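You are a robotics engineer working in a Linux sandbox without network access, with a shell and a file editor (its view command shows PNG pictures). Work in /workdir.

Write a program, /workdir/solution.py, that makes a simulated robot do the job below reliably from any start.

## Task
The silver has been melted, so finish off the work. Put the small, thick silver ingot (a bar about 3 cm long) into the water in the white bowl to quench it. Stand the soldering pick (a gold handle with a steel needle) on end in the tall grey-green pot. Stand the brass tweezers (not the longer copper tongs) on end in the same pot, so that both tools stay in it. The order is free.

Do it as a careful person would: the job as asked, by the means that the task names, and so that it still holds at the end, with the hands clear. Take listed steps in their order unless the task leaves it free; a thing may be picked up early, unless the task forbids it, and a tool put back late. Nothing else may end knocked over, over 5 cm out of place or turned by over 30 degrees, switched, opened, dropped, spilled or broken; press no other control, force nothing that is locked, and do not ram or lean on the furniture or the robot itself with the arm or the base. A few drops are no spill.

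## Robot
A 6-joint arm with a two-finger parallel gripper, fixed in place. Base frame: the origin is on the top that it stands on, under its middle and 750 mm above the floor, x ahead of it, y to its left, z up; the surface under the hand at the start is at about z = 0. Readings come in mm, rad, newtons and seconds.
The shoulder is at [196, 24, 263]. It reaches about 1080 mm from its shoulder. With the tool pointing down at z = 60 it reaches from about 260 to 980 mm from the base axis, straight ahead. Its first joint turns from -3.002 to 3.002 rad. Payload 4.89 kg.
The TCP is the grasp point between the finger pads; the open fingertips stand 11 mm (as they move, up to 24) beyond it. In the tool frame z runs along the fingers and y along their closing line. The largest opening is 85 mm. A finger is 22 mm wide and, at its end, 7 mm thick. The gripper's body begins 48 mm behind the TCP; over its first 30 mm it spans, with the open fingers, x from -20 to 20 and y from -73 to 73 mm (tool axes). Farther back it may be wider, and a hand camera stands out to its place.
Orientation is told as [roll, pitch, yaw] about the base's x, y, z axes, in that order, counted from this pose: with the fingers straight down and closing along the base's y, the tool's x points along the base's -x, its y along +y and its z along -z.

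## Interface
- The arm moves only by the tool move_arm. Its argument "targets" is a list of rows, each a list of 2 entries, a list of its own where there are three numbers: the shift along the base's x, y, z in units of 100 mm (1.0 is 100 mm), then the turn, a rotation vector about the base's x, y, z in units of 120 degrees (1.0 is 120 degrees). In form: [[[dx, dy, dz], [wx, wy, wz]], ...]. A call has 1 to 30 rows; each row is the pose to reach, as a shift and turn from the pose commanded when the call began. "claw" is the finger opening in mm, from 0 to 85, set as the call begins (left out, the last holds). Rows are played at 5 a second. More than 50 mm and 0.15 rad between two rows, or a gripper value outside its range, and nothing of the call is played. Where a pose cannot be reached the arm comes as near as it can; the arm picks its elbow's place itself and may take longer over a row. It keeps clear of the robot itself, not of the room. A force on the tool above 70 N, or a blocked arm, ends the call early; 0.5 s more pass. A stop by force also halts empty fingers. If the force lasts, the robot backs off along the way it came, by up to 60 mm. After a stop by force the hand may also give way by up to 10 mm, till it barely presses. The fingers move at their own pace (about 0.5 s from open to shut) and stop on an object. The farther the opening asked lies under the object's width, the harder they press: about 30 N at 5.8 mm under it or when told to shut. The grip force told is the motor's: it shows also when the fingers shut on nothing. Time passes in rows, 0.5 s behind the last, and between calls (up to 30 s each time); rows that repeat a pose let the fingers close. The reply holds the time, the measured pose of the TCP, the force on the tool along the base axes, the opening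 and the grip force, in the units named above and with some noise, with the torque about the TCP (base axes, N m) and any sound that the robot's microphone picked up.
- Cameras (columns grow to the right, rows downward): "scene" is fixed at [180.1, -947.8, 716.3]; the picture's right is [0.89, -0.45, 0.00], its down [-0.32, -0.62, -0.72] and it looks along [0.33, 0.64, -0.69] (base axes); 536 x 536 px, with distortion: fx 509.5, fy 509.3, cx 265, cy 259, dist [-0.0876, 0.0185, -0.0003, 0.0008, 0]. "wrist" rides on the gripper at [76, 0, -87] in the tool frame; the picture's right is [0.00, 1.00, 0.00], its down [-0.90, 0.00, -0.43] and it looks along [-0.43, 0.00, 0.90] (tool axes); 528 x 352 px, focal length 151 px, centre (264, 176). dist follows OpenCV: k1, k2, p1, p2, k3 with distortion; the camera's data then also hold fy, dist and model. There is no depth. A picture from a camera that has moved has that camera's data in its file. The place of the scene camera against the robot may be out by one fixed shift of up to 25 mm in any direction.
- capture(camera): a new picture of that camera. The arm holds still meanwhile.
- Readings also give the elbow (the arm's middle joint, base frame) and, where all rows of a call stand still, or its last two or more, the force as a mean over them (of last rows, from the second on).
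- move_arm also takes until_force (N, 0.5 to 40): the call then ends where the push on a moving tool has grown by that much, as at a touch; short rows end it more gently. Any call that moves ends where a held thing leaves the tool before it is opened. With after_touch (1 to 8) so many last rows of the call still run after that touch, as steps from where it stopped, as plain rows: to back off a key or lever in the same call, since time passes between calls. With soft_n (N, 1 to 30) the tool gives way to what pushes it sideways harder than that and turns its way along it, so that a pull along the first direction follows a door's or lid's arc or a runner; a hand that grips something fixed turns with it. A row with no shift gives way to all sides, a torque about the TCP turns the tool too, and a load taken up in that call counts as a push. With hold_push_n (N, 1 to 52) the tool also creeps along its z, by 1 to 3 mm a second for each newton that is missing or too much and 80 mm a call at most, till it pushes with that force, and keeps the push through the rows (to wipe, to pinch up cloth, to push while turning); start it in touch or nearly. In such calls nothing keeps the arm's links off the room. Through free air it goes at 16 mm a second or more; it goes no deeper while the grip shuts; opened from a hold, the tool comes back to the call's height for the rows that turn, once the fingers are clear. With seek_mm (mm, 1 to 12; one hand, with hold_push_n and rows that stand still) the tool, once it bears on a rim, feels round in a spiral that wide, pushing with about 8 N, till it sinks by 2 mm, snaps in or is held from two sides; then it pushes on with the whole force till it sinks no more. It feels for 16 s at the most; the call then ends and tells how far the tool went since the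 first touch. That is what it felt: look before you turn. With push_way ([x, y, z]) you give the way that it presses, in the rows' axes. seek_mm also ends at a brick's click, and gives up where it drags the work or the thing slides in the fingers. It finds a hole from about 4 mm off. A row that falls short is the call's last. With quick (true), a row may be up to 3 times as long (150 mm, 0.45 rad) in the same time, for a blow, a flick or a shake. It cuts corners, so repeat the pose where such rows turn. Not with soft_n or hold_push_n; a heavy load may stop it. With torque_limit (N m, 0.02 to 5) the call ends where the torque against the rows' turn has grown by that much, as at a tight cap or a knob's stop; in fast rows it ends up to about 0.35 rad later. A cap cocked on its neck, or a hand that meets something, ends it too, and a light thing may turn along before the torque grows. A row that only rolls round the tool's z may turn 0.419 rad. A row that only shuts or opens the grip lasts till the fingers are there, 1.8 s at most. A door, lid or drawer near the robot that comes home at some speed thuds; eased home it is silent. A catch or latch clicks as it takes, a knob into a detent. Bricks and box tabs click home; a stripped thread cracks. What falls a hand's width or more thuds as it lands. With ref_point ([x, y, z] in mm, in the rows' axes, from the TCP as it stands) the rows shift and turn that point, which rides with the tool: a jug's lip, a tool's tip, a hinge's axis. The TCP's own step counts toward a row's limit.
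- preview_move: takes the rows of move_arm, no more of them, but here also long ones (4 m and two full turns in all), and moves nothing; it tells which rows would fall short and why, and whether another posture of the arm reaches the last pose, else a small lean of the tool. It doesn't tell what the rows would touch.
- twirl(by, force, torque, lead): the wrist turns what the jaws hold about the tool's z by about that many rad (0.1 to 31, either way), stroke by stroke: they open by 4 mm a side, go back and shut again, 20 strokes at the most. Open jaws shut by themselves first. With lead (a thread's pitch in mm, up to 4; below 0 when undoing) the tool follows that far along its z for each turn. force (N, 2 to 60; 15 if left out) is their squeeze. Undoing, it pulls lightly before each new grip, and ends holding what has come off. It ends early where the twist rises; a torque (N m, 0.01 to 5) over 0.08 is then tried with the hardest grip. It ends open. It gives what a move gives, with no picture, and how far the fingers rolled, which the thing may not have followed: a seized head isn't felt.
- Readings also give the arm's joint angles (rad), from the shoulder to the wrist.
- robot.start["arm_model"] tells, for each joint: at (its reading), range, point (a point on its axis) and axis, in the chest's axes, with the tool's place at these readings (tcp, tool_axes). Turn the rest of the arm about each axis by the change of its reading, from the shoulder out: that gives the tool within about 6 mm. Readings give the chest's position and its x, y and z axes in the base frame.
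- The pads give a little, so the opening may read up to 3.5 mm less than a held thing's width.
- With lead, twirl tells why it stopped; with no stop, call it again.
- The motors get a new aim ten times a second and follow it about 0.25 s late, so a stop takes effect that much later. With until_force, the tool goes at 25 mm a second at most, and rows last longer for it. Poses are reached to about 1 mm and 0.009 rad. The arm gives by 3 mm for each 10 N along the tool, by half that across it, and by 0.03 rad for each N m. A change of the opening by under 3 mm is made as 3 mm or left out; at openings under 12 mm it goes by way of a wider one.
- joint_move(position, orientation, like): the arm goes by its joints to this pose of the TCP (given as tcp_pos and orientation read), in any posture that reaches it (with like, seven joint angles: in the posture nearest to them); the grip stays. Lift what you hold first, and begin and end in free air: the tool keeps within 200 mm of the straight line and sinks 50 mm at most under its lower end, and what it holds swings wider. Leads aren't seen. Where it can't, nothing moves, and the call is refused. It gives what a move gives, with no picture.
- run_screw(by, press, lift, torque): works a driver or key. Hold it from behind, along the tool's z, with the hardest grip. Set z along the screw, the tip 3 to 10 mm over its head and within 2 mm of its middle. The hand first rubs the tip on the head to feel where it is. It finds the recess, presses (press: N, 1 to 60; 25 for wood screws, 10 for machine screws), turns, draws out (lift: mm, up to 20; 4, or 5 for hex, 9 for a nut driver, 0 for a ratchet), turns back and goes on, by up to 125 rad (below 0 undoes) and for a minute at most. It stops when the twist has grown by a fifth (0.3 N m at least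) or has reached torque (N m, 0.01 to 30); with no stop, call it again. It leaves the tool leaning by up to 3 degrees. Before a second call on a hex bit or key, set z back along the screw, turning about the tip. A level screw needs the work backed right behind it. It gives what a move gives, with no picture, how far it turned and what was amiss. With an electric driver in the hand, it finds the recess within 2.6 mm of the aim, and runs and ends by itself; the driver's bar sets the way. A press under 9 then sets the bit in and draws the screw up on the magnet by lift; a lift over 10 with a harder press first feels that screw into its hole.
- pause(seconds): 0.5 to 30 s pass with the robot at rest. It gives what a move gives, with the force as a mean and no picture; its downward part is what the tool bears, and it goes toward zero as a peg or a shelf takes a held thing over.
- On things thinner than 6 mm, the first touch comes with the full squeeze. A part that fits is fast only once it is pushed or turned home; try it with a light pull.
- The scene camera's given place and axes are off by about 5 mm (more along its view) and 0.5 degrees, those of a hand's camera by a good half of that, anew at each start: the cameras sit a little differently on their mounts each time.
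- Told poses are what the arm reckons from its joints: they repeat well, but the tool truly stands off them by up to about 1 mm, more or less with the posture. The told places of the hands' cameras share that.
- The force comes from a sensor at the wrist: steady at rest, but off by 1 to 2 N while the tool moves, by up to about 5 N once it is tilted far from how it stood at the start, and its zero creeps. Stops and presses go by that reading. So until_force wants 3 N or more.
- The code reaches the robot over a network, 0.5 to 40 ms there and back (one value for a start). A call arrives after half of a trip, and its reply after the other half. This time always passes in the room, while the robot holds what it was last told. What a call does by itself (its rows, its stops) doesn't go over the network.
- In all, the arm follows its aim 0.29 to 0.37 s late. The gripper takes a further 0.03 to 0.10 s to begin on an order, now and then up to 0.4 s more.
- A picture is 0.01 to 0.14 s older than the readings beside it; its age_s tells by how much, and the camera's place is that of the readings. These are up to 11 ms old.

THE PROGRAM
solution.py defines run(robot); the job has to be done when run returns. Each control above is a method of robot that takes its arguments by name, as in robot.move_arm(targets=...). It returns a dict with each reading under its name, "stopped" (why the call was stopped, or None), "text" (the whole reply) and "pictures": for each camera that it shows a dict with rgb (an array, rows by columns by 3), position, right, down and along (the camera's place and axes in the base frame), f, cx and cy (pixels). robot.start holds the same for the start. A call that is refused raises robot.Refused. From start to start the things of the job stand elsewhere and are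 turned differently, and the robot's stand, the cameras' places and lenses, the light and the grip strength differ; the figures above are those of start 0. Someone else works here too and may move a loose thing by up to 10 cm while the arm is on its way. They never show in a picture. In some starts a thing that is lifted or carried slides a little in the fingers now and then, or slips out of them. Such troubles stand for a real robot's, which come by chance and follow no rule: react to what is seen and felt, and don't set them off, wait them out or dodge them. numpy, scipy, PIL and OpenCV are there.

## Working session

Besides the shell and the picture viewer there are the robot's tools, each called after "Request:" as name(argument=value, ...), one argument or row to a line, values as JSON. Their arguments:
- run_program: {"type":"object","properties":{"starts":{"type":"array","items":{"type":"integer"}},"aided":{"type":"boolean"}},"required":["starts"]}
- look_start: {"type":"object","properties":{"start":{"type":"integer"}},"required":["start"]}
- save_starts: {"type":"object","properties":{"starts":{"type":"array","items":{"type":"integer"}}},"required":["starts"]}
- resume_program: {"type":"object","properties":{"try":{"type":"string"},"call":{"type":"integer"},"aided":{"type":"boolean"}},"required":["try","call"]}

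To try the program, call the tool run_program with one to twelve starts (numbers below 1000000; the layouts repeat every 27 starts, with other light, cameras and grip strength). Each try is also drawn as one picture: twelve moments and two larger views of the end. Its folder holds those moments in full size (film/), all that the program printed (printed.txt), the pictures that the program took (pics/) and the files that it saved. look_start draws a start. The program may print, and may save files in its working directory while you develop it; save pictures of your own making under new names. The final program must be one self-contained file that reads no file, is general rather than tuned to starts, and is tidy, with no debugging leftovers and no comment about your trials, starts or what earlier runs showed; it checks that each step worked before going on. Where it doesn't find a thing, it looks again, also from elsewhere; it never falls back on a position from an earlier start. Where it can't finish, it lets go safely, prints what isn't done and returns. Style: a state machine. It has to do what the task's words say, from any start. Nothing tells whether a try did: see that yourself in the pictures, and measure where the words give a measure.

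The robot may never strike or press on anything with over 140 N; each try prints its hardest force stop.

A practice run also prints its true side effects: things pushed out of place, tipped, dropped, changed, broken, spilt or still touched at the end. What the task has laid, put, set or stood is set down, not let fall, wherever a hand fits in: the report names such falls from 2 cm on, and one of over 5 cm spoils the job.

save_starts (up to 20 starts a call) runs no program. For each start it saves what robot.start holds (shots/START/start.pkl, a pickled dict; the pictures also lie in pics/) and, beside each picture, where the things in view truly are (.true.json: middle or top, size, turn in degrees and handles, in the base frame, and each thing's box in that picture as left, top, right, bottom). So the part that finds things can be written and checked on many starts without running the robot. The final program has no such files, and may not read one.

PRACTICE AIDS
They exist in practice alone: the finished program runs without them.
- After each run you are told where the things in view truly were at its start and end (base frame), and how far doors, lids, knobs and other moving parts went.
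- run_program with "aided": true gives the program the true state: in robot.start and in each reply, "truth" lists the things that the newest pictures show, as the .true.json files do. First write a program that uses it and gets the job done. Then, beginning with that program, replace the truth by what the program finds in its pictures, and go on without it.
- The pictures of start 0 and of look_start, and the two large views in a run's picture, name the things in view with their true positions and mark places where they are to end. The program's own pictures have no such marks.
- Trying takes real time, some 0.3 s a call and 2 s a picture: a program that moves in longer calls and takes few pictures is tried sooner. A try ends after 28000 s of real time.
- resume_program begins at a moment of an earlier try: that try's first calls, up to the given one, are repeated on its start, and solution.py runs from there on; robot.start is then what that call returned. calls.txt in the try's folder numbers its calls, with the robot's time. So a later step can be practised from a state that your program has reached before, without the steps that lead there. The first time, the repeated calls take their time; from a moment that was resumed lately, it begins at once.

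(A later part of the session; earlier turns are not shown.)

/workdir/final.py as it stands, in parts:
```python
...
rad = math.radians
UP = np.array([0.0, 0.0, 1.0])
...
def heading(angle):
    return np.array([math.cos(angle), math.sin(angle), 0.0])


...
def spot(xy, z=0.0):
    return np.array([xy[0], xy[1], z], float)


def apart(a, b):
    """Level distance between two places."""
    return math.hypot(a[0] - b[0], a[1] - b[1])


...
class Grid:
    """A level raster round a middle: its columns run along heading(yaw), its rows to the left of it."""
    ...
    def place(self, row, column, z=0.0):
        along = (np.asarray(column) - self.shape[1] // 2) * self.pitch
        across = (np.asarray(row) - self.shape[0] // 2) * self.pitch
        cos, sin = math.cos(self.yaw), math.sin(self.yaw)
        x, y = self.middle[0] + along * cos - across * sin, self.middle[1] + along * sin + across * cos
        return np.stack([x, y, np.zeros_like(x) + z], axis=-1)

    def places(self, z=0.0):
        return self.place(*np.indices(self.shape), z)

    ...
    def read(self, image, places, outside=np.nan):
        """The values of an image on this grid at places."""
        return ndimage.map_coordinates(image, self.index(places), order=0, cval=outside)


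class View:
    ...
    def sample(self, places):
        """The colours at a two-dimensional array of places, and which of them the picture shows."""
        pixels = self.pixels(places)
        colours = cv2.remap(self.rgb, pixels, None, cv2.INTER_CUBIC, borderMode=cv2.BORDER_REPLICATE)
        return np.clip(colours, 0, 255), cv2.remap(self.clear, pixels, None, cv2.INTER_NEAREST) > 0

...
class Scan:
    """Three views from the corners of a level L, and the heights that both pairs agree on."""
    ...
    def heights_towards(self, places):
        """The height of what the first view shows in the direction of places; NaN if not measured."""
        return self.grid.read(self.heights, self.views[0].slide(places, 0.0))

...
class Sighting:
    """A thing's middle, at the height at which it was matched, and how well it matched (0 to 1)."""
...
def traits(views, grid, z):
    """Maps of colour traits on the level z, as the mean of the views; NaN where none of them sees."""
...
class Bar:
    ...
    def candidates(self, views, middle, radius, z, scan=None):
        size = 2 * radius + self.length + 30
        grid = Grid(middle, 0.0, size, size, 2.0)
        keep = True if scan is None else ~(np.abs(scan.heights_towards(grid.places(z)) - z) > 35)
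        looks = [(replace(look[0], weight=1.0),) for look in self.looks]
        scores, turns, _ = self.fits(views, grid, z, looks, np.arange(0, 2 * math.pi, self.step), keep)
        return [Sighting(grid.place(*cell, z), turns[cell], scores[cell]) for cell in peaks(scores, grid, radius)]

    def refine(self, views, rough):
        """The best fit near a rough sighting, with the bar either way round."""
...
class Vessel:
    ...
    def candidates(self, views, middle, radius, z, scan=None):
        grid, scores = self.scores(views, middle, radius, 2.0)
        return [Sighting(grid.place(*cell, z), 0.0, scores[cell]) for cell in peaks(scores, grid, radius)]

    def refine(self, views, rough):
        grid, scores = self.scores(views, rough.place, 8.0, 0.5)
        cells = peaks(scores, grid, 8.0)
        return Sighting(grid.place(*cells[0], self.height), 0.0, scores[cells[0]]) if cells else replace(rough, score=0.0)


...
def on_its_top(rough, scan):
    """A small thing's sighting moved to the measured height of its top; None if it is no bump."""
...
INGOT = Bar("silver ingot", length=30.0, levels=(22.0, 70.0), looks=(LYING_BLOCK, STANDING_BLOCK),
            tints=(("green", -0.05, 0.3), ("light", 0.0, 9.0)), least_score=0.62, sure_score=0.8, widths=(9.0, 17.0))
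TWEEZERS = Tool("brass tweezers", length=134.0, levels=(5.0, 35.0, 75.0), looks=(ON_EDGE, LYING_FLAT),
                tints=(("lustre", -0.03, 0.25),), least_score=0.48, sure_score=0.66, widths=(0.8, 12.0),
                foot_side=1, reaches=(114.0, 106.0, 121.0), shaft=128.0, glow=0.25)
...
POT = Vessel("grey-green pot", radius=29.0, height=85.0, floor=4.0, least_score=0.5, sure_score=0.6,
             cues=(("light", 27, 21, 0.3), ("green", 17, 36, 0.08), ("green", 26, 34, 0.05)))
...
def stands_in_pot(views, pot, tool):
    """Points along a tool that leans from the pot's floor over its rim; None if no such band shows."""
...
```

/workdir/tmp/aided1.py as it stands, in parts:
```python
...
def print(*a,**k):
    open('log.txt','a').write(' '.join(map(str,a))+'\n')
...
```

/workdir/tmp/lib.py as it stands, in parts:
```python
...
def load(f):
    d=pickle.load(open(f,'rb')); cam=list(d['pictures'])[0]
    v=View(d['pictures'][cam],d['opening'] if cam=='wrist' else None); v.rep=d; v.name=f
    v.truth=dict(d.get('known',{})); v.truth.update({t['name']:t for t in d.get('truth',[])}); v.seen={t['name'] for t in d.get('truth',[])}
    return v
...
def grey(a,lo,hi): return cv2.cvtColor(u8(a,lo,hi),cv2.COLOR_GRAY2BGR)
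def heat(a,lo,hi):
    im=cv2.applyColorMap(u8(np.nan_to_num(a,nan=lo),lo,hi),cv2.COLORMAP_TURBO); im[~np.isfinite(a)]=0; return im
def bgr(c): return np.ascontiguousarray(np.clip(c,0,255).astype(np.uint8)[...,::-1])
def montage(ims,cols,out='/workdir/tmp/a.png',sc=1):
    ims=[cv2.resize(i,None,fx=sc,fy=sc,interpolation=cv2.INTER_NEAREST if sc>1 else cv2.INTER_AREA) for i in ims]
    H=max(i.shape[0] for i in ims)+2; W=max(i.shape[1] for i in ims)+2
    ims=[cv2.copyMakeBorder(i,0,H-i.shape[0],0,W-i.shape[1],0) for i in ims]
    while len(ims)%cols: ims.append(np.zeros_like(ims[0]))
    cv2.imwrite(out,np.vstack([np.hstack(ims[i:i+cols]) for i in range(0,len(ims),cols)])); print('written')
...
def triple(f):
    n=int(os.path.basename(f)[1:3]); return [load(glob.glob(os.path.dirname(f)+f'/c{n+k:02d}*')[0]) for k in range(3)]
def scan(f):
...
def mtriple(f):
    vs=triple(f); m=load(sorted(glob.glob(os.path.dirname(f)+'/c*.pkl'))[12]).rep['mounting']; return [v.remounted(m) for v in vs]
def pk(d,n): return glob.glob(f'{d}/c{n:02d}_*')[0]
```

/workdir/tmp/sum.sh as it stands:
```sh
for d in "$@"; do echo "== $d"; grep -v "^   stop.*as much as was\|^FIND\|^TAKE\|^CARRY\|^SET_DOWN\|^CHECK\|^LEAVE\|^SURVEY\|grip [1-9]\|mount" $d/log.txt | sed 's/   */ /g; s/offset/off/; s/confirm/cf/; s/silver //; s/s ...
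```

Request:
run_program(
  starts=[14,25,26,4],
  aided=true,
)

```text
start 14: the program ran to its end; ended at 257 s after 166 calls; force stops 0; side effects: none; picture: runs/012_start14/film.png
truly, at the start (base frame, mm): silver ingot middle [530.0, -640.0, 26.0], turned 0.0 degrees; quench bowl middle [566.0, -520.0, 23.0], turned -31.0 degrees; soldering pick middle [373.0, -516.0, 4.0], turned 133.0 degrees; brush pot middle [374.0, -407.0, 43.0], turned 93.0 degrees; brass tweezers middle [329.0, -510.0, 5.0], turned 136.0 degrees; steel stake middle [-35.0, -612.0, 55.0], turned 0.0 degrees; clear pot middle [7.0, -618.0, 39.0], turned 0.0 degrees; soldering block middle [94.0, -542.0, 36.0], turned 21.0 degrees; soldering board middle [85.0, -499.0, 22.0], turned 0.0 degrees; wire rack middle [73.0, -507.0, 7.0], turned 0.0 degrees; pickle pot lid middle [-315.0, -540.0, 125.0], turned 0.0 degrees; copper tongs middle [-189.0, -555.0, 6.0], turned 90.0 degrees; copper tongs arm middle [-204.0, -549.0, 6.0], turned to -0.0 degrees (shut 0.0, open 9.0)
truly, at the end (base frame, mm): quench bowl middle [566.0, -520.0, 23.0], turned -31.0 degrees; soldering pick middle [384.0, -425.0, 85.0], turned -32.0 degrees; brush pot middle [374.0, -407.0, 43.0], turned 93.0 degrees; brass tweezers middle [382.0, -410.0, 63.0], turned 132.0 degrees; brass tweezers arm middle [377.0, -411.0, 60.0], turned to -0.0 degrees (shut 0.0, open 4.0); third hand swivel middle [279.0, -340.0, 68.0], turned to 0.0 degrees (shut -80.0, open 80.0); torch igniter button middle [625.0, -365.0, 147.0], slid to -0.0 (shut 0.0, open 5.0); third hand arm middle [249.0, -360.0, 69.0], turned to 0.0 degrees (shut -25.0, open 50.0); silver star plate middle [374.0, -464.0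, 0.0], turned 0.0 degrees; silver star plate middle [435.0, -480.0, 0.0], turned 0.0 degrees; silver star plate middle [406.0, -486.0, 0.0], turned 0.0 degrees; lilac case lid middle [453.0, -222.0, 72.0], turned to -0.0 degrees (shut 0.0, open 105.0); third hand jaw middle [211.0, -370.0, 76.0], turned to -0.0 degrees (shut 0.0, open 10.0); thin silver offcut middle [464.0, -503.0, 0.0], turned 0.0 degrees; torch gas knob middle [650.0, -365.0, 125.0], turned to 0.0 degrees (shut 0.0, open 120.0); butane blowtorch middle [609.0, -365.0, 72.0], turned 0.0 degrees
truly, parts that move: copper tongs arm turns from 0 (shut) to 9 (open) degrees: -0 at the start, -0 to -0 on the way, -0 at the end; torch igniter button slides from 0 (shut) to 5 (open) mm: -0 at the start, -0 to -0 on the way, -0 at the end; torch gas knob turns from 0 (shut) to 120 (open) degrees: 0 at the start, 0 to 0 on the way, 0 at the end; lilac case lid turns from 0 (shut) to 105 (open) degrees: -0 at the start, -0 to -0 on the way, -0 at the end; third hand swivel turns from -80 (shut) to 80 (open) degrees: 0 at the start, 0 to 0 on the way, 0 at the end; third hand arm turns from -25 (shut) to 50 (open) degrees: 0 at the start, 0 to 0 on the way, 0 at the end; fourth silver bezel strip bend turns from 0 (shut) to 80 (open) degrees: 0 at the start, 0 to 0 on the way, 0 at the end; third silver bezel strip bend turns from 0 (shut) to 80 (open) degrees: 0 at the start, 0 to 0 on the way, 0 at the end

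start 25: the program ran to its end; ended at 765 s after 548 calls; force stops 0; side effects: none; picture: runs/012_start25/film.png
truly, at the start (base frame, mm): silver ingot middle [480.0, -640.0, 26.0], turned 0.0 degrees; quench bowl middle [652.0, -565.0, 23.0], turned -45.0 degrees; soldering pick middle [323.0, -516.0, 4.0], turned 133.0 degrees; brush pot middle [389.0, -349.0, 43.0], turned 86.0 degrees; brass tweezers middle [279.0, -510.0, 5.0], turned 136.0 degrees; lilac case lid middle [403.0, -222.0, 72.0], turned to -0.0 degrees (shut 0.0, open 105.0); torch igniter button middle [575.0, -365.0, 147.0], slid to -0.0 (shut 0.0, open 5.0); lilac case middle [403.0, -222.0, 34.0], turned 0.0 degrees; torch gas knob middle [600.0, -365.0, 125.0], turned to 0.0 degrees (shut 0.0, open 120.0); steel heat shield middle [255.0, -239.0, 35.0], turned 0.0 degrees; butane blowtorch middle [559.0, -365.0, 72.0], turned 0.0 degrees; butane can middle [700.0, -180.0, 83.0], turned 0.0 degrees; third hand swivel middle [229.0, -340.0, 68.0], turned to 0.0 degrees (shut -80.0, open 80.0); third hand arm middle [199.0, -360.0, 69.0], turned to 0.0 degrees (shut -25.0, open 50.0)
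truly, at the end (base frame, mm): quench bowl middle [652.0, -565.0, 23.0], turned -45.0 degrees; soldering pick middle [405.0, -356.0, 80.0], turned -48.0 degrees; brush pot middle [389.0, -349.0, 43.0], turned 86.0 degrees; brass tweezers middle [395.0, -353.0, 63.0], turned 136.0 degrees; torch igniter button middle [575.0, -365.0, 147.0], slid to -0.0 (shut 0.0, open 5.0); brass tweezers arm middle [391.0, -355.0, 60.0], turned to 0.1 degrees (shut 0.0, open 4.0); lilac case lid middle [403.0, -222.0, 72.0], turned to -0.0 degrees (shut 0.0, open 105.0); torch gas knob middle [600.0, -365.0, 125.0], turned to 0.0 degrees (shut 0.0, open 120.0); butane blowtorch middle [559.0, -365.0, 72.0], turned 0.0 degrees; lilac case middle [403.0, -222.0, 34.0], turned 0.0 degrees; third hand swivel middle [229.0, -340.0, 68.0], turned to 0.0 degrees (shut -80.0, open 80.0); steel heat shield middle [255.0, -239.0, 35.0], turned 0.0 degrees; third hand arm middle [199.0, -360.0, 69.0], turned to 0.0 degrees (shut -25.0, open 50.0); silver star plate middle [385.0, -480.0, 0.0], turned 0.0 degrees; silver star plate middle [324.0, -464.0, 0.0], turned 0.0 degrees; third hand stand middle [228.0, -340.0, 31.0], turned 0.0 degrees
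truly, parts that move: lilac case lid turns from 0 (shut) to 105 (open) degrees: -0 at the start, -0 to -0 on the way, -0 at the end; torch igniter button slides from 0 (shut) to 5 (open) mm: -0 at the start, -0 to -0 on the way, -0 at the end; torch gas knob turns from 0 (shut) to 120 (open) degrees: 0 at the start, 0 to 0 on the way, 0 at the end; third hand swivel turns from -80 (shut) to 80 (open) degrees: 0 at the start, 0 to 0 on the way, 0 at the end; third hand arm turns from -25 (shut) to 50 (open) degrees: 0 at the start, 0 to 0 on the way, 0 at the end; fourth silver bezel strip bend turns from 0 (shut) to 80 (open) degrees: 0 at the start, 0 to 0 on the way, 0 at the end; third silver bezel strip bend turns from 0 (shut) to 80 (open) degrees: 0 at the start, 0 to 0 on the way, 0 at the end; brass tweezers arm turns from 0 (shut) to 4 (open) degrees: -0 at the start, -0 to 0.3 on the way, 0.1 at the end

start 26: the program ran to its end; ended at 260 s after 149 calls; force stops 0; side effects: none; picture: runs/012_start26/film.png
truly, at the start (base frame, mm): silver ingot middle [480.0, -640.0, 26.0], turned 0.0 degrees; quench bowl middle [631.0, -546.0, 23.0], turned -160.0 degrees; soldering pick middle [323.0, -516.0, 4.0], turned 133.0 degrees; brush pot middle [372.0, -392.0, 43.0], turned 57.0 degrees; brass tweezers middle [279.0, -510.0, 5.0], turned 136.0 degrees; torch igniter button middle [575.0, -365.0, 147.0], slid to -0.0 (shut 0.0, open 5.0); torch gas knob middle [600.0, -365.0, 125.0], turned to 0.0 degrees (shut 0.0, open 120.0); butane blowtorch middle [559.0, -365.0, 72.0], turned 0.0 degrees; lilac case lid middle [403.0, -222.0, 72.0], turned to -0.0 degrees (shut 0.0, open 105.0); lilac case middle [403.0, -222.0,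 34.0], turned 0.0 degrees; silver star plate middle [385.0, -480.0, 0.0], turned 0.0 degrees; thin silver offcut middle [414.0, -503.0, 0.0], turned 0.0 degrees; third hand swivel middle [229.0, -340.0, 68.0], turned to 0.0 degrees (shut -80.0, open 80.0); wide silver ring middle [680.0, -390.0, 10.0], turned 0.0 degrees; butane can middle [700.0, -180.0, 83.0], turned 0.0 degrees; short silver wire middle [399.0, -517.0, 0.0], turned 0.0 degrees
truly, at the end (base frame, mm): quench bowl middle [631.0, -546.0, 23.0], turned -160.0 degrees; soldering pick middle [389.0, -403.0, 84.0], turned -65.0 degrees; brush pot middle [372.0, -392.0, 43.0], turned 57.0 degrees; brass tweezers middle [378.0, -397.0, 63.0], turned 127.0 degrees; torch igniter button middle [575.0, -365.0, 147.0], slid to -0.0 (shut 0.0, open 5.0); brass tweezers arm middle [374.0, -398.0, 60.0], turned to -0.0 degrees (shut 0.0, open 4.0); torch gas knob middle [600.0, -365.0, 125.0], turned to 0.0 degrees (shut 0.0, open 120.0); lilac case lid middle [403.0, -222.0, 72.0], turned to -0.0 degrees (shut 0.0, open 105.0); butane blowtorch middle [559.0, -365.0, 72.0], turned 0.0 degrees; third hand swivel middle [229.0, -340.0, 68.0], turned to 0.0 degrees (shut -80.0, open 80.0); silver star plate middle [385.0, -480.0, 0.0], turned 0.0 degrees; silver star plate middle [356.0, -486.0, 0.0], turned 0.0 degrees; silver star plate middle [324.0, -464.0, 0.0], turned 0.0 degrees; thin silver offcut middle [414.0, -503.0, 0.0], turned 0.0 degrees; third hand arm middle [199.0, -360.0, 69.0], turned to 0.0 degrees (shut -25.0, open 50.0); short silver wire middle [399.0, -517.0, 0.0], turned 0.0 degrees
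truly, parts that move: torch igniter button slides from 0 (shut) to 5 (open) mm: -0 at the start, -0 to -0 on the way, -0 at the end; torch gas knob turns from 0 (shut) to 120 (open) degrees: 0 at the start, 0 to 0 on the way, 0 at the end; lilac case lid turns from 0 (shut) to 105 (open) degrees: -0 at the start, -0 to -0 on the way, -0 at the end; third hand swivel turns from -80 (shut) to 80 (open) degrees: 0 at the start, 0 to 0 on the way, 0 at the end; vice jaw slides from 0 (shut) to 38 (open) mm: 0 at the start, 0 to 0 on the way, 0 at the end; fourth silver bezel strip bend turns from 0 (shut) to 80 (open) degrees: 0 at the start, 0 to 0 on the way, 0 at the end; third silver bezel strip bend turns from 0 (shut) to 80 (open) degrees: 0 at the start, 0 to 0 on the way, 0 at the end; second silver bezel strip bend turns from 0 (shut) to 80 (open) degrees: 0 at the start, 0 to 0 on the way, 0 at the end

start 4: the program crashed; ended at 400 s after 284 calls; force stops 0; side effects: pick is still touched; picture: runs/012_start4/film.png
truly, at the start (base frame, mm): silver ingot middle [530.0, -640.0, 26.0], turned 0.0 degrees; quench bowl middle [658.0, -576.0, 23.0], turned 96.0 degrees; soldering pick middle [373.0, -516.0, 4.0], turned 133.0 degrees; brush pot middle [497.0, -557.0, 43.0], turned -79.0 degrees; brass tweezers middle [329.0, -510.0, 5.0], turned 136.0 degrees; third hand swivel middle [279.0, -340.0, 68.0], turned to 0.0 degrees (shut -80.0, open 80.0); third hand arm middle [249.0, -360.0, 69.0], turned to 0.0 degrees (shut -25.0, open 50.0); third hand jaw middle [211.0, -370.0, 76.0], turned to -0.0 degrees (shut 0.0, open 10.0); third hand stand middle [278.0, -340.0, 31.0], turned 0.0 degrees; steel heat shield middle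 [305.0, -239.0, 35.0], turned 0.0 degrees; lilac case lid middle [453.0, -222.0, 72.0], turned to -0.0 degrees (shut 0.0, open 105.0); silver star plate middle [374.0, -464.0, 0.0], turned 0.0 degrees; brass tweezers arm middle [323.0, -511.0, 5.0], turned to -0.0 degrees (shut 0.0, open 4.0); lilac case middle [453.0, -222.0, 34.0], turned 0.0 degrees; silver star plate middle [406.0, -486.0, 0.0], turned 0.0 degrees; silver star plate middle [435.0, -480.0, 0.0], turned 0.0 degrees
truly, at the end (base frame, mm): quench bowl middle [658.0, -576.0, 23.0], turned 96.0 degrees; soldering pick middle [514.0, -555.0, 195.0], turned -28.0 degrees; brush pot middle [497.0, -557.0, 43.0], turned -79.0 degrees; brass tweezers middle [500.0, -564.0, 63.0], turned 114.0 degrees; brass tweezers arm middle [495.0, -564.0, 60.0], turned to -0.0 degrees (shut 0.0, open 4.0); torch igniter button middle [625.0, -365.0, 147.0], slid to -0.0 (shut 0.0, open 5.0); charcoal block middle [530.0, -640.0, 10.0], turned 0.0 degrees; silver star plate middle [435.0, -480.0, 0.0], turned 0.0 degrees; fourth silver bezel strip bend middle [409.0, -592.0, 2.0], turned to 0.0 degrees (shut 0.0, open 80.0); silver star plate middle [406.0, -486.0, 0.0], turned 0.0 degrees; third silver bezel strip bend middle [396.0, -598.0, 1.0], turned to 0.0 degrees (shut 0.0, open 80.0); torch gas knob middle [650.0, -365.0, 125.0], turned to 0.0 degrees (shut 0.0, open 120.0); second silver bezel strip bend middle [380.0, -605.0, 0.0], turned to 0.0 degrees (shut 0.0, open 80.0); butane blowtorch middle [609.0, -365.0, 72.0], turned 0.0 degrees; silver star plate middle [374.0, -464.0, 0.0], turned 0.0 degrees; first silver bezel strip bend middle [364.0, -614.0, 0.0], turned to 0.0 degrees (shut 0.0, open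 80.0)
truly, parts that move: third hand swivel turns from -80 (shut) to 80 (open) degrees: 0 at the start, 0 to 0 on the way, 0 at the end; third hand arm turns from -25 (shut) to 50 (open) degrees: 0 at the start, 0 to 0 on the way, 0 at the end; third hand jaw turns from 0 (shut) to 10 (open) degrees: -0 at the start, -0 to -0 on the way, -0 at the end; lilac case lid turns from 0 (shut) to 105 (open) degrees: -0 at the start, -0 to -0 on the way, -0 at the end; brass tweezers arm turns from 0 (shut) to 4 (open) degrees: -0 at the start, -0 to 0.2 on the way, -0 at the end; torch igniter button slides from 0 (shut) to 5 (open) mm: -0 at the start, -0 to -0 on the way, -0 at the end; torch gas knob turns from 0 (shut) to 120 (open) degrees: 0 at the start, 0 to 0 on the way, 0 at the end; fourth silver bezel strip bend turns from 0 (shut) to 80 (open) degrees: 0 at the start, 0 to 0 on the way, 0 at the end
Traceback (most recent call last):
  File "solution.py", line 1402, in run
    try: job.run()
         ~~~~~~~^^
  File "solution.py", line 1146, in run
    state = steps[state]()
  File "solution.py", line 1381, in g
    r=f(*a,**k)
  File "solution.py", line 1189, in find_vessel
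    self.search(self.errand.vessel)
    ~~~~~~~~~~~^^^^^^^^^^^^^^^^^^^^
  File "solution.py", line 1184, in search
    if not self.scout.find(thing, turn=rad(70) * bool(self.errand.setbacks)):
           ~~~~~~~~~~~~~~~^^^^^^^^^^^^^^^^^^^^^^^^^^^^^^^^^^^^^^^^^^^^^^^^^^
  File "solution.py", line 1381, in g
    r=f(*a,**k)
  File "solution.py", line 1073, in find
    scan = self.scan(place, turn=turn if count == 0 else 0.0)
  File "solution.py", line 1009, in scan
    scan = Scan(self.three_views(place, height, self.arm.pose.yaw + turn))
                ~~~~~~~~~~~~~~~~^^^^^^^^^^^^^^^^^^^^^^^^^^^^^^^^^^^^^^^^^
  File "solution.py", line 988, in three_views
    obstacles, body = self.obstacles(place, 600.0), self.body(85.0 if self.hold is None else self.hold.width)
                      ~~~~~~~~~~~~~~^^^^^^^^^^^^^^
  File "solution.py", line 948, in obstacles
    points += [self.seen[POT].place + line for line in self.standing.values()]
               ~~~~~~~~~^^^^^
KeyError: Vessel(name='grey-green pot', radius=29.0, height=85.0, floor=4.0, cues=(('light', 27, 21, 0.3), ('green', 17, 36, 0.08), ('green', 26, 34, 0.05)), least_score=0.5, sure_score=0.6)
```

```bash
cd /workdir && bash tmp/sum.sh runs/012_start25 | cut -c1-140 | head -90; bash tmp/sum.sh runs/012_start4 | grep -B100 Traceback | cut -c1-140 | tail -n +14; grep -h "SETBACK\|END\|moved" runs/012_start{14,26}/log.txt
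```

```text
== runs/012_start25
 found bowl [ 649.8 -565.34 46. ] 0.76 err al -1.3 ac -1.8 z 23
 found ingot [ 937.81 -452.86 17.37] 0.63 err al 457.8 ac 187.1 z -9 turn 98.8
!! SETBACK TAKE the hand has no room there -> FIND_THING
 found ingot [ 936.61 -452.98 18.38] 0.64 err al 456.6 ac 187.0 z -8 turn -116.5
!! SETBACK TAKE the hand has no room there -> FIND_THING
 found ingot [ 478.65 -639.82 26.83] 0.9 err al -1.3 ac 0.2 z 1 turn -1.8
 plan {along: 0.0, turn: 0, pitch: 0, cost: 0.0} clear 30
 cf True [ 481.47 -639.2 26.83] 0.87 err al 1.5 ac 0.8 z 1 turn 0.0
 grip 0.0 -> 13.9 27.3 [ 481.2 -639.3 45.1]
 plan {yaw: 0, pitch: 0, off: [-0.0, -0.0, -0.0], cost: 0.0} clear 30
 inhand [ 2. -0. -6.] tilt 0 exp -180 op 13.9
 cf True [ 650.3 -563.84 46. ] 0.79 err al -2.0 ac -0.4 z 23
 foot at [ 650.74 -563.8 5.31]
 moved ingot [648.0, -566.0, 79.0] -> [649.0, -564.0, 11.0] 0.0 0
 found pot [ 388.3 -347.84 85. ] 0.8 err al 1.1 ac 0.8 z 42
 found tweezers [ 281.19 -512.38 5. ] 0.71 err al -3.2 ac 0.2 z 0 turn 179.2
 plan {along: -47.0, turn: 180, pitch: 25, cost: 0.3} clear 18
 cf False [ 281.19 -512.38 5. ] 0.71 err al -3.2 ac 0.2 z 0 turn 179.2
!! SETBACK TAKE the tweezers wasnt where it had been seen -> FIND_THING
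 found tweezers [ 276.45 -508.83 5. ] 0.73 err al 2.6 ac 0.9 z 0 turn -0.8
 plan {along: -47.0, turn: 180, pitch: 35, cost: 0.0} clear 30
 cf True [ 279.92 -510.31 5. ] 0.75 err al -0.9 ac -0.4 z 0 turn -0.1
 grip 0.0 -> 2.3 22.2 [ 317.4 -546.2 26.9]
 plan {yaw: -29, pitch: -43, off: [-1.4, 9.9, 0.0], cost: 0.1} clear 25
 inhand [0. 2. 1.] tilt 78 exp 78 op 2.3
 cf True [ 390.8 -349.84 85. ] 0.71 err al -0.7 ac -1.9 z 42
 foot at [ 389.13 -340.35 5.44]
 moved tweezers [400.0, -344.0, 177.0] -> [396.0, -353.0, 64.0] 135.0 62
 found pick [ 324.24 -516.06 4. ] 0.81 err al -0.9 ac -0.9 z 0 turn 0.4
 plan {along: 22.0, turn: 0, pitch: 35, cost: 0.0} clear 30
 cf True [ 323.73 -516.54 4. ] 0.88 err al -0.9 ac -0.2 z 0 turn -0.3
 grip 0.0 -> 7.6 27.7 [ 306.2 -496.6 27.3]
 plan {yaw: -377, pitch: -43, off: [-2.4, 12.3, 0.0], cost: 0.5} clear 11
 inhand [-1. -0. 0.] tilt 78 exp 78 op 7.6
 cf True [ 387.8 -347.84 85. ] 0.65 err al 1.1 ac 1.3 z 42
 foot at [ 385.38 -335.94 3.9 ]
 moved pick [404.0, -341.0, 194.0] -> [405.0, -356.0, 80.0] -48.0 67
END [(True, 2), (True, 1), (True, 0)] t 765.3 calls 548 pics 190 cpu 214
 found pot [ 496.89 -558.73 85. ] 0.78 err al 1.7 ac -0.4 z 42
 found tweezers [ 324.79 -507.5 5. ] 0.77 err al 4.8 ac 1.1 z 0 turn -0.8
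 plan {along: -54.0, turn: 180, pitch: 25, cost: 0.7} clear 16
 cf True [ 328.76 -509.46 5. ] 0.74 err al 0.5 ac -0.2 z 0 turn -1.5
 grip 0.0 -> 2.6 26.3 [ 366.5 -546.9 28.1]
 plan {yaw: -46, pitch: -53, off: [1.6, 9.9, 0.0], cost: 0.0} clear 30
 inhand [ 0. 2. -0.] tilt 78 exp 78 op 2.6
 cf True [ 497.89 -557.23 85. ] 0.75 err al 0.4 ac 0.8 z 42
 foot at [ 499.74 -548.61 4.04]
 moved tweezers [510.0, -558.0, 178.0] -> [500.0, -564.0, 63.0] 110.0 62
 found pick [ 375.11 -518.59 4. ] 0.88 err al -3.3 ac 0.2 z 0 turn -0.3
 plan {along: 22.0, turn: 0, pitch: 35, cost: 0.0} clear 30
 cf True [ 373.13 -518.51 4. ] 0.82 err al -1.9 ac 1.6 z 0 turn -0.3
 grip 0.0 -> 7.7 31.7 [ 354.4 -499.4 27.3]
 plan {yaw: -393, pitch: -43, off: [0.9, 12.5, 0.0], cost: 0.6} clear 13
 inhand [-2. 1. 0.] tilt 78 exp 78 op 7.7
 cf True [ 497.89 -559.23 85. ] 0.64 err al 2.4 ac 0.4 z 42
!! SETBACK SET_DOWN the pick didnt come down on the floor of the pot -> FIND_VESSEL
Traceback (most recent call last):
END [(True, 0), (True, 0), (True, 0)] t 256.5 calls 166 pics 43 cpu 48
   moved silver ingot [628.0, -546.0, 78.0] -> [630.0, -544.0, 11.0] 0.0 0
   moved brass tweezers [382.0, -390.0, 175.0] -> [379.0, -396.0, 64.0] 128.0 62
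   moved soldering pick [389.0, -395.0, 193.0] -> [389.0, -403.0, 84.0] -65.0 73
END [(True, 0), (True, 0), (True, 0)] t 260.1 calls 149 pics 42 cpu 76
```

```bash
cd /workdir && export OMP_NUM_THREADS=1 OPENBLAS_NUM_THREADS=1 && grep "mount" runs/012_start25/log.txt; grep -n "stop" runs/012_start4/log.txt | tail -3 | cut -c1-220; cat > tmp/t18.py <<'E'
exec(open('/workdir/tmp/lib.py').read())
d=sys.argv[1]; ims=[]
for n in map(int,sys.argv[2:]):
    vs=mtriple(pk(d,n)); sc=Scan(vs); c=np.array([480,-640,26.])
    C=INGOT.candidates(vs,spot(vs[0].eye),260,22.,sc)
    k=[i for i,r in enumerate(C) if apart(r.place,c)<25]
    print(n,vs[0].eye.round(),round(apart(c,vs[0].eye)),[(i,C[i].place.round().tolist(),round(float(C[i].score),2),round(math.degrees(C[i].yaw)),on_its_top(C[i],sc) and on_its_top(C[i],sc).place.round().tolist(),on_its_top(C[i],sc) and round(INGOT.refine(vs,on_its_top(C[i],sc)).score,2)) for i in k],'refine@truth',round(INGOT.refine(vs,Sighting(spot(c,32),0,0)).score,2))
    g=Grid(c,0,140,100,.7); P=g.places(22)
    ims+=[bgr(v.sample(P)[0]*v.sample(P)[1][...,None]) for v in vs]+[grey(np.nan_to_num(traits(vs,g,22)['silver']),.8,1.8),heat(sc.heights_towards(P),-10,60)]
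montage(ims,5)
E
python3 tmp/t18.py runs/012_start25 0 3 6 12 15 18 21 24 27
```

```text
   mount [ 2.4   0.68  1.14  0.2  -0.12 -0.01] middle [ 453.95 -476.58    0.  ]
39:   stop 248 339.6 stopped in row 13: the force on the tool changed by as much as was ask [] [502.3, -549.2, 126.3] F [-0.3, 0.5, -2.4] op 2.6
49:   stop 273 377.1 stopped in row 6: the force on the tool changed by as much as was aske [] [355.2, -498.7, 26.5] F [-0.3, -0.7, -0.8] op 20.5
56:   stop 283 398.6 stopped in row 8: the force on the tool changed by as much as was aske [] [501.1, -546.3, 155.2] F [-0.9, 0.3, -2.2] op 7.7
0 [ 494. -500.  360.] 141 [(2, [480.0, -642.0, 22.0], 0.87, 0, [480.0, -638.0, 30.0], np.float32(0.91))] refine@truth 0.91
3 [ 344. -424.  359.] 255 [(4, [482.0, -644.0, 22.0], 0.79, 0, None, None)] refine@truth 0.87
6 [ 352. -602.  360.] 134 [(0, [482.0, -642.0, 22.0], 0.87, 0, [479.0, -641.0, 30.0], np.float32(0.91))] refine@truth 0.92
12 [ 939. -308.  284.] 566 [] refine@truth 0.9
15 [ 655. -523.  284.] 211 [(0, [479.0, -639.0, 22.0], 0.86, 0, None, None)] refine@truth 0.91
18 [ 400. -312.  324.] 338 [] refine@truth 0.28
21 [ 496. -345.  285.] 295 [] refine@truth 0.95
24 [ 340. -396.  284.] 281 [] refine@truth 0.94
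27 [ 340. -561.  284.] 161 [(1, [482.0, -641.0, 22.0], 0.88, 0, None, None)] refine@truth 0.94
written
```

View /workdir/tmp/a.png

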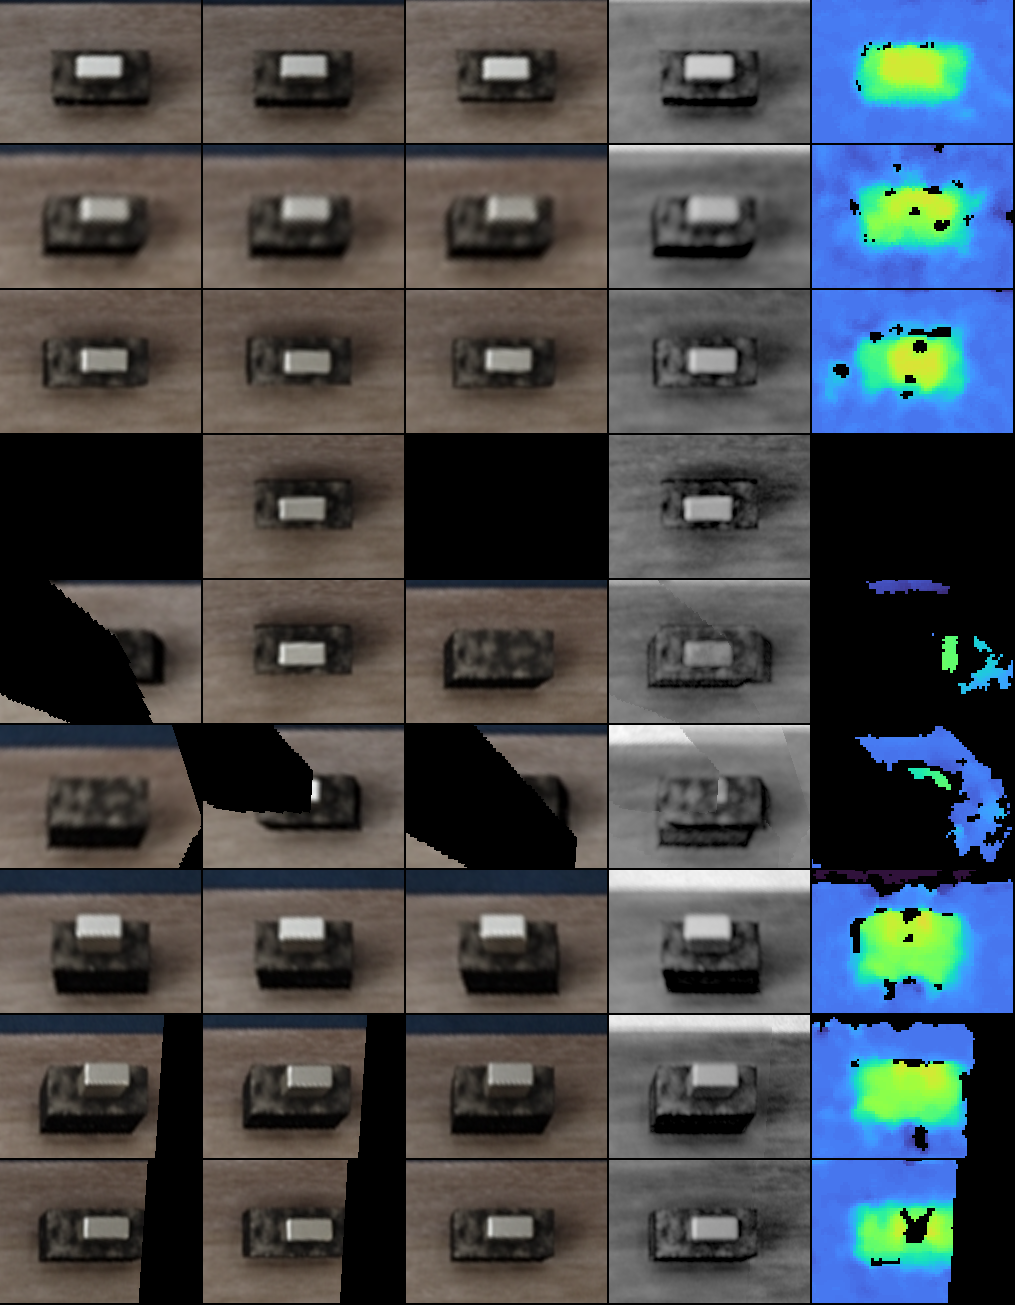

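```bash
cd /workdir && export OMP_NUM_THREADS=1 OPENBLAS_NUM_THREADS=1 && python3 - <<'E'
s=open('tmp/lib.py').read()
s=s.replace("n=int(os.path.basename(f)[1:3]); return [load(glob.glob(os.path.dirname(f)+f'/c{n+k:02d}*')[0]) for k in range(3)]","n=int(os.path.basename(f)[1:].split('_')[0]); return [load(pk(os.path.dirname(f),n+k)) for k in range(3)]")
s=s.replace("load(sorted(glob.glob(os.path.dirname(f)+'/c*.pkl'))[12])","load(pk(os.path.dirname(f),10))")
open('tmp/lib.py','w').write(s)
E
python3 tmp/t18.py runs/012_start25 12 15 18
```

```text
12 [ 479. -642.  285.] 2 [(0, [479.0, -640.0, 22.0], 0.88, 0, [479.0, -640.0, 27.0], np.float32(0.9))] refine@truth 0.91
15 [ 453. -479.  285.] 163 [(0, [479.0, -645.0, 22.0], 0.93, 180, [479.0, -642.0, 26.0], np.float32(0.94))] refine@truth 0.95
18 [ 593. -478.  285.] 198 [(2, [475.0, -646.0, 22.0], 0.86, 0, None, None)] refine@truth 0.92
written
```

View /workdir/tmp/a.png

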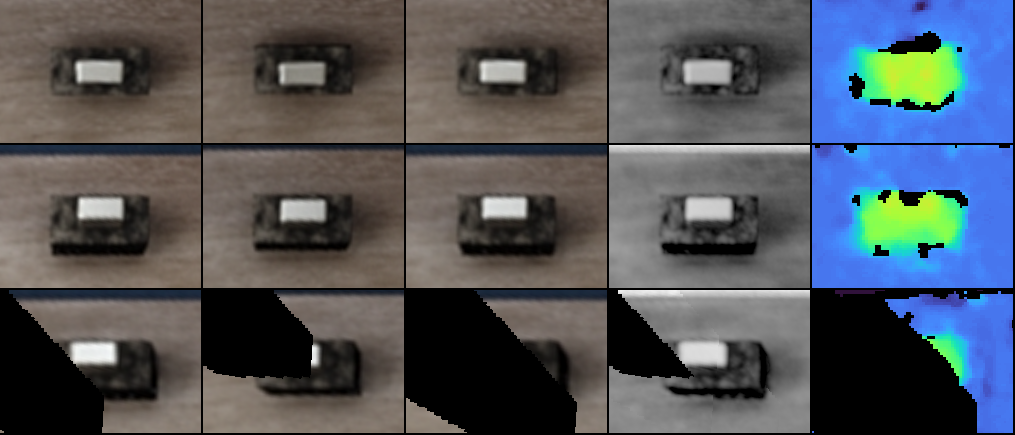

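```bash
cd /workdir && export OMP_NUM_THREADS=1 OPENBLAS_NUM_THREADS=1 && cat > tmp/t19.py <<'E'
exec(open('/workdir/tmp/lib.py').read())
ims=[]
for d in sorted(glob.glob('runs/01[0-2]_*')):
    fs=sorted(glob.glob(d+'/c*check_tweezers.pkl'),key=lambda f:int(os.path.basename(f)[1:].split('_')[0]))
    if not fs: continue
    vs=mtriple(fs[0]); T=vs[0].truth; pot=POT.refine(vs,Sighting(spot(T['brush pot']['centre'],85),0,0))
    line=stands_in_pot(vs,pot,TWEEZERS); t=T['brass tweezers']
    u=heading(rad(t['yaw'])); w=u*math.cos(rad(t['tilt']))-UP*math.sin(rad(t['tilt'])); c=np.array(t['centre'])
    foot=c+67*w; rim=c+w*(85-c[2])/w[2]; top=c-67*w
    i=np.argmin(abs(line[:,2]-85)); P=pot.place
    print(d[5:],'true foot',(foot-P)[:2].round(),'rim',(rim-P)[:2].round(),'top',(top-P).round(),'| est',(line[0]-P)[:2].round(),(line[i]-P)[:2].round(),(line[-1]-P).round())
    g=Grid(P,0,140,140,.6); ims+=[bgr(v.sample(g.places(85))[0])[::-1].copy() for v in vs[:2]]
montage(ims,4)
E
python3 tmp/t19.py
```

```text
010_start0 true foot [-12.  20.] rim [ 14. -12.] top [ 27. -27.  39.] | est [-8.  0.] [ 14. -15.] [ 27. -23.  44.]
011_start14 true foot [8. 5.] rim [18. -7.] top [ 25. -14.  51.] | est [ 6. -6.] [ 18. -11.] [ 26. -13.  49.]
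011_start17 true foot [-23.   2.] rim [20. -1.] top [40. -2. 37.] | est [-20.  -6.] [21. -3.] [39. -1. 37.]
012_start14 true foot [-12.  20.] rim [ 15. -13.] top [ 27. -28.  38.] | est [-17.  12.] [ 13. -17.] [ 26. -30.  36.]
012_start25 true foot [-15.  17.] rim [ 15. -13.] top [ 29. -27.  38.] | est [-17.  12.] [ 15. -15.] [ 29. -27.  36.]
012_start26 true foot [-13.  19.] rim [ 13. -15.] top [ 25. -31.  38.] | est [-6.  6.] [ 13. -17.] [ 23. -29.  43.]
012_start4 true foot [-8. 23.] rim [  7. -17.] top [ 13. -36.  37.] | est [-12.  17.] [  6. -21.] [ 13. -37.  37.]
written
```

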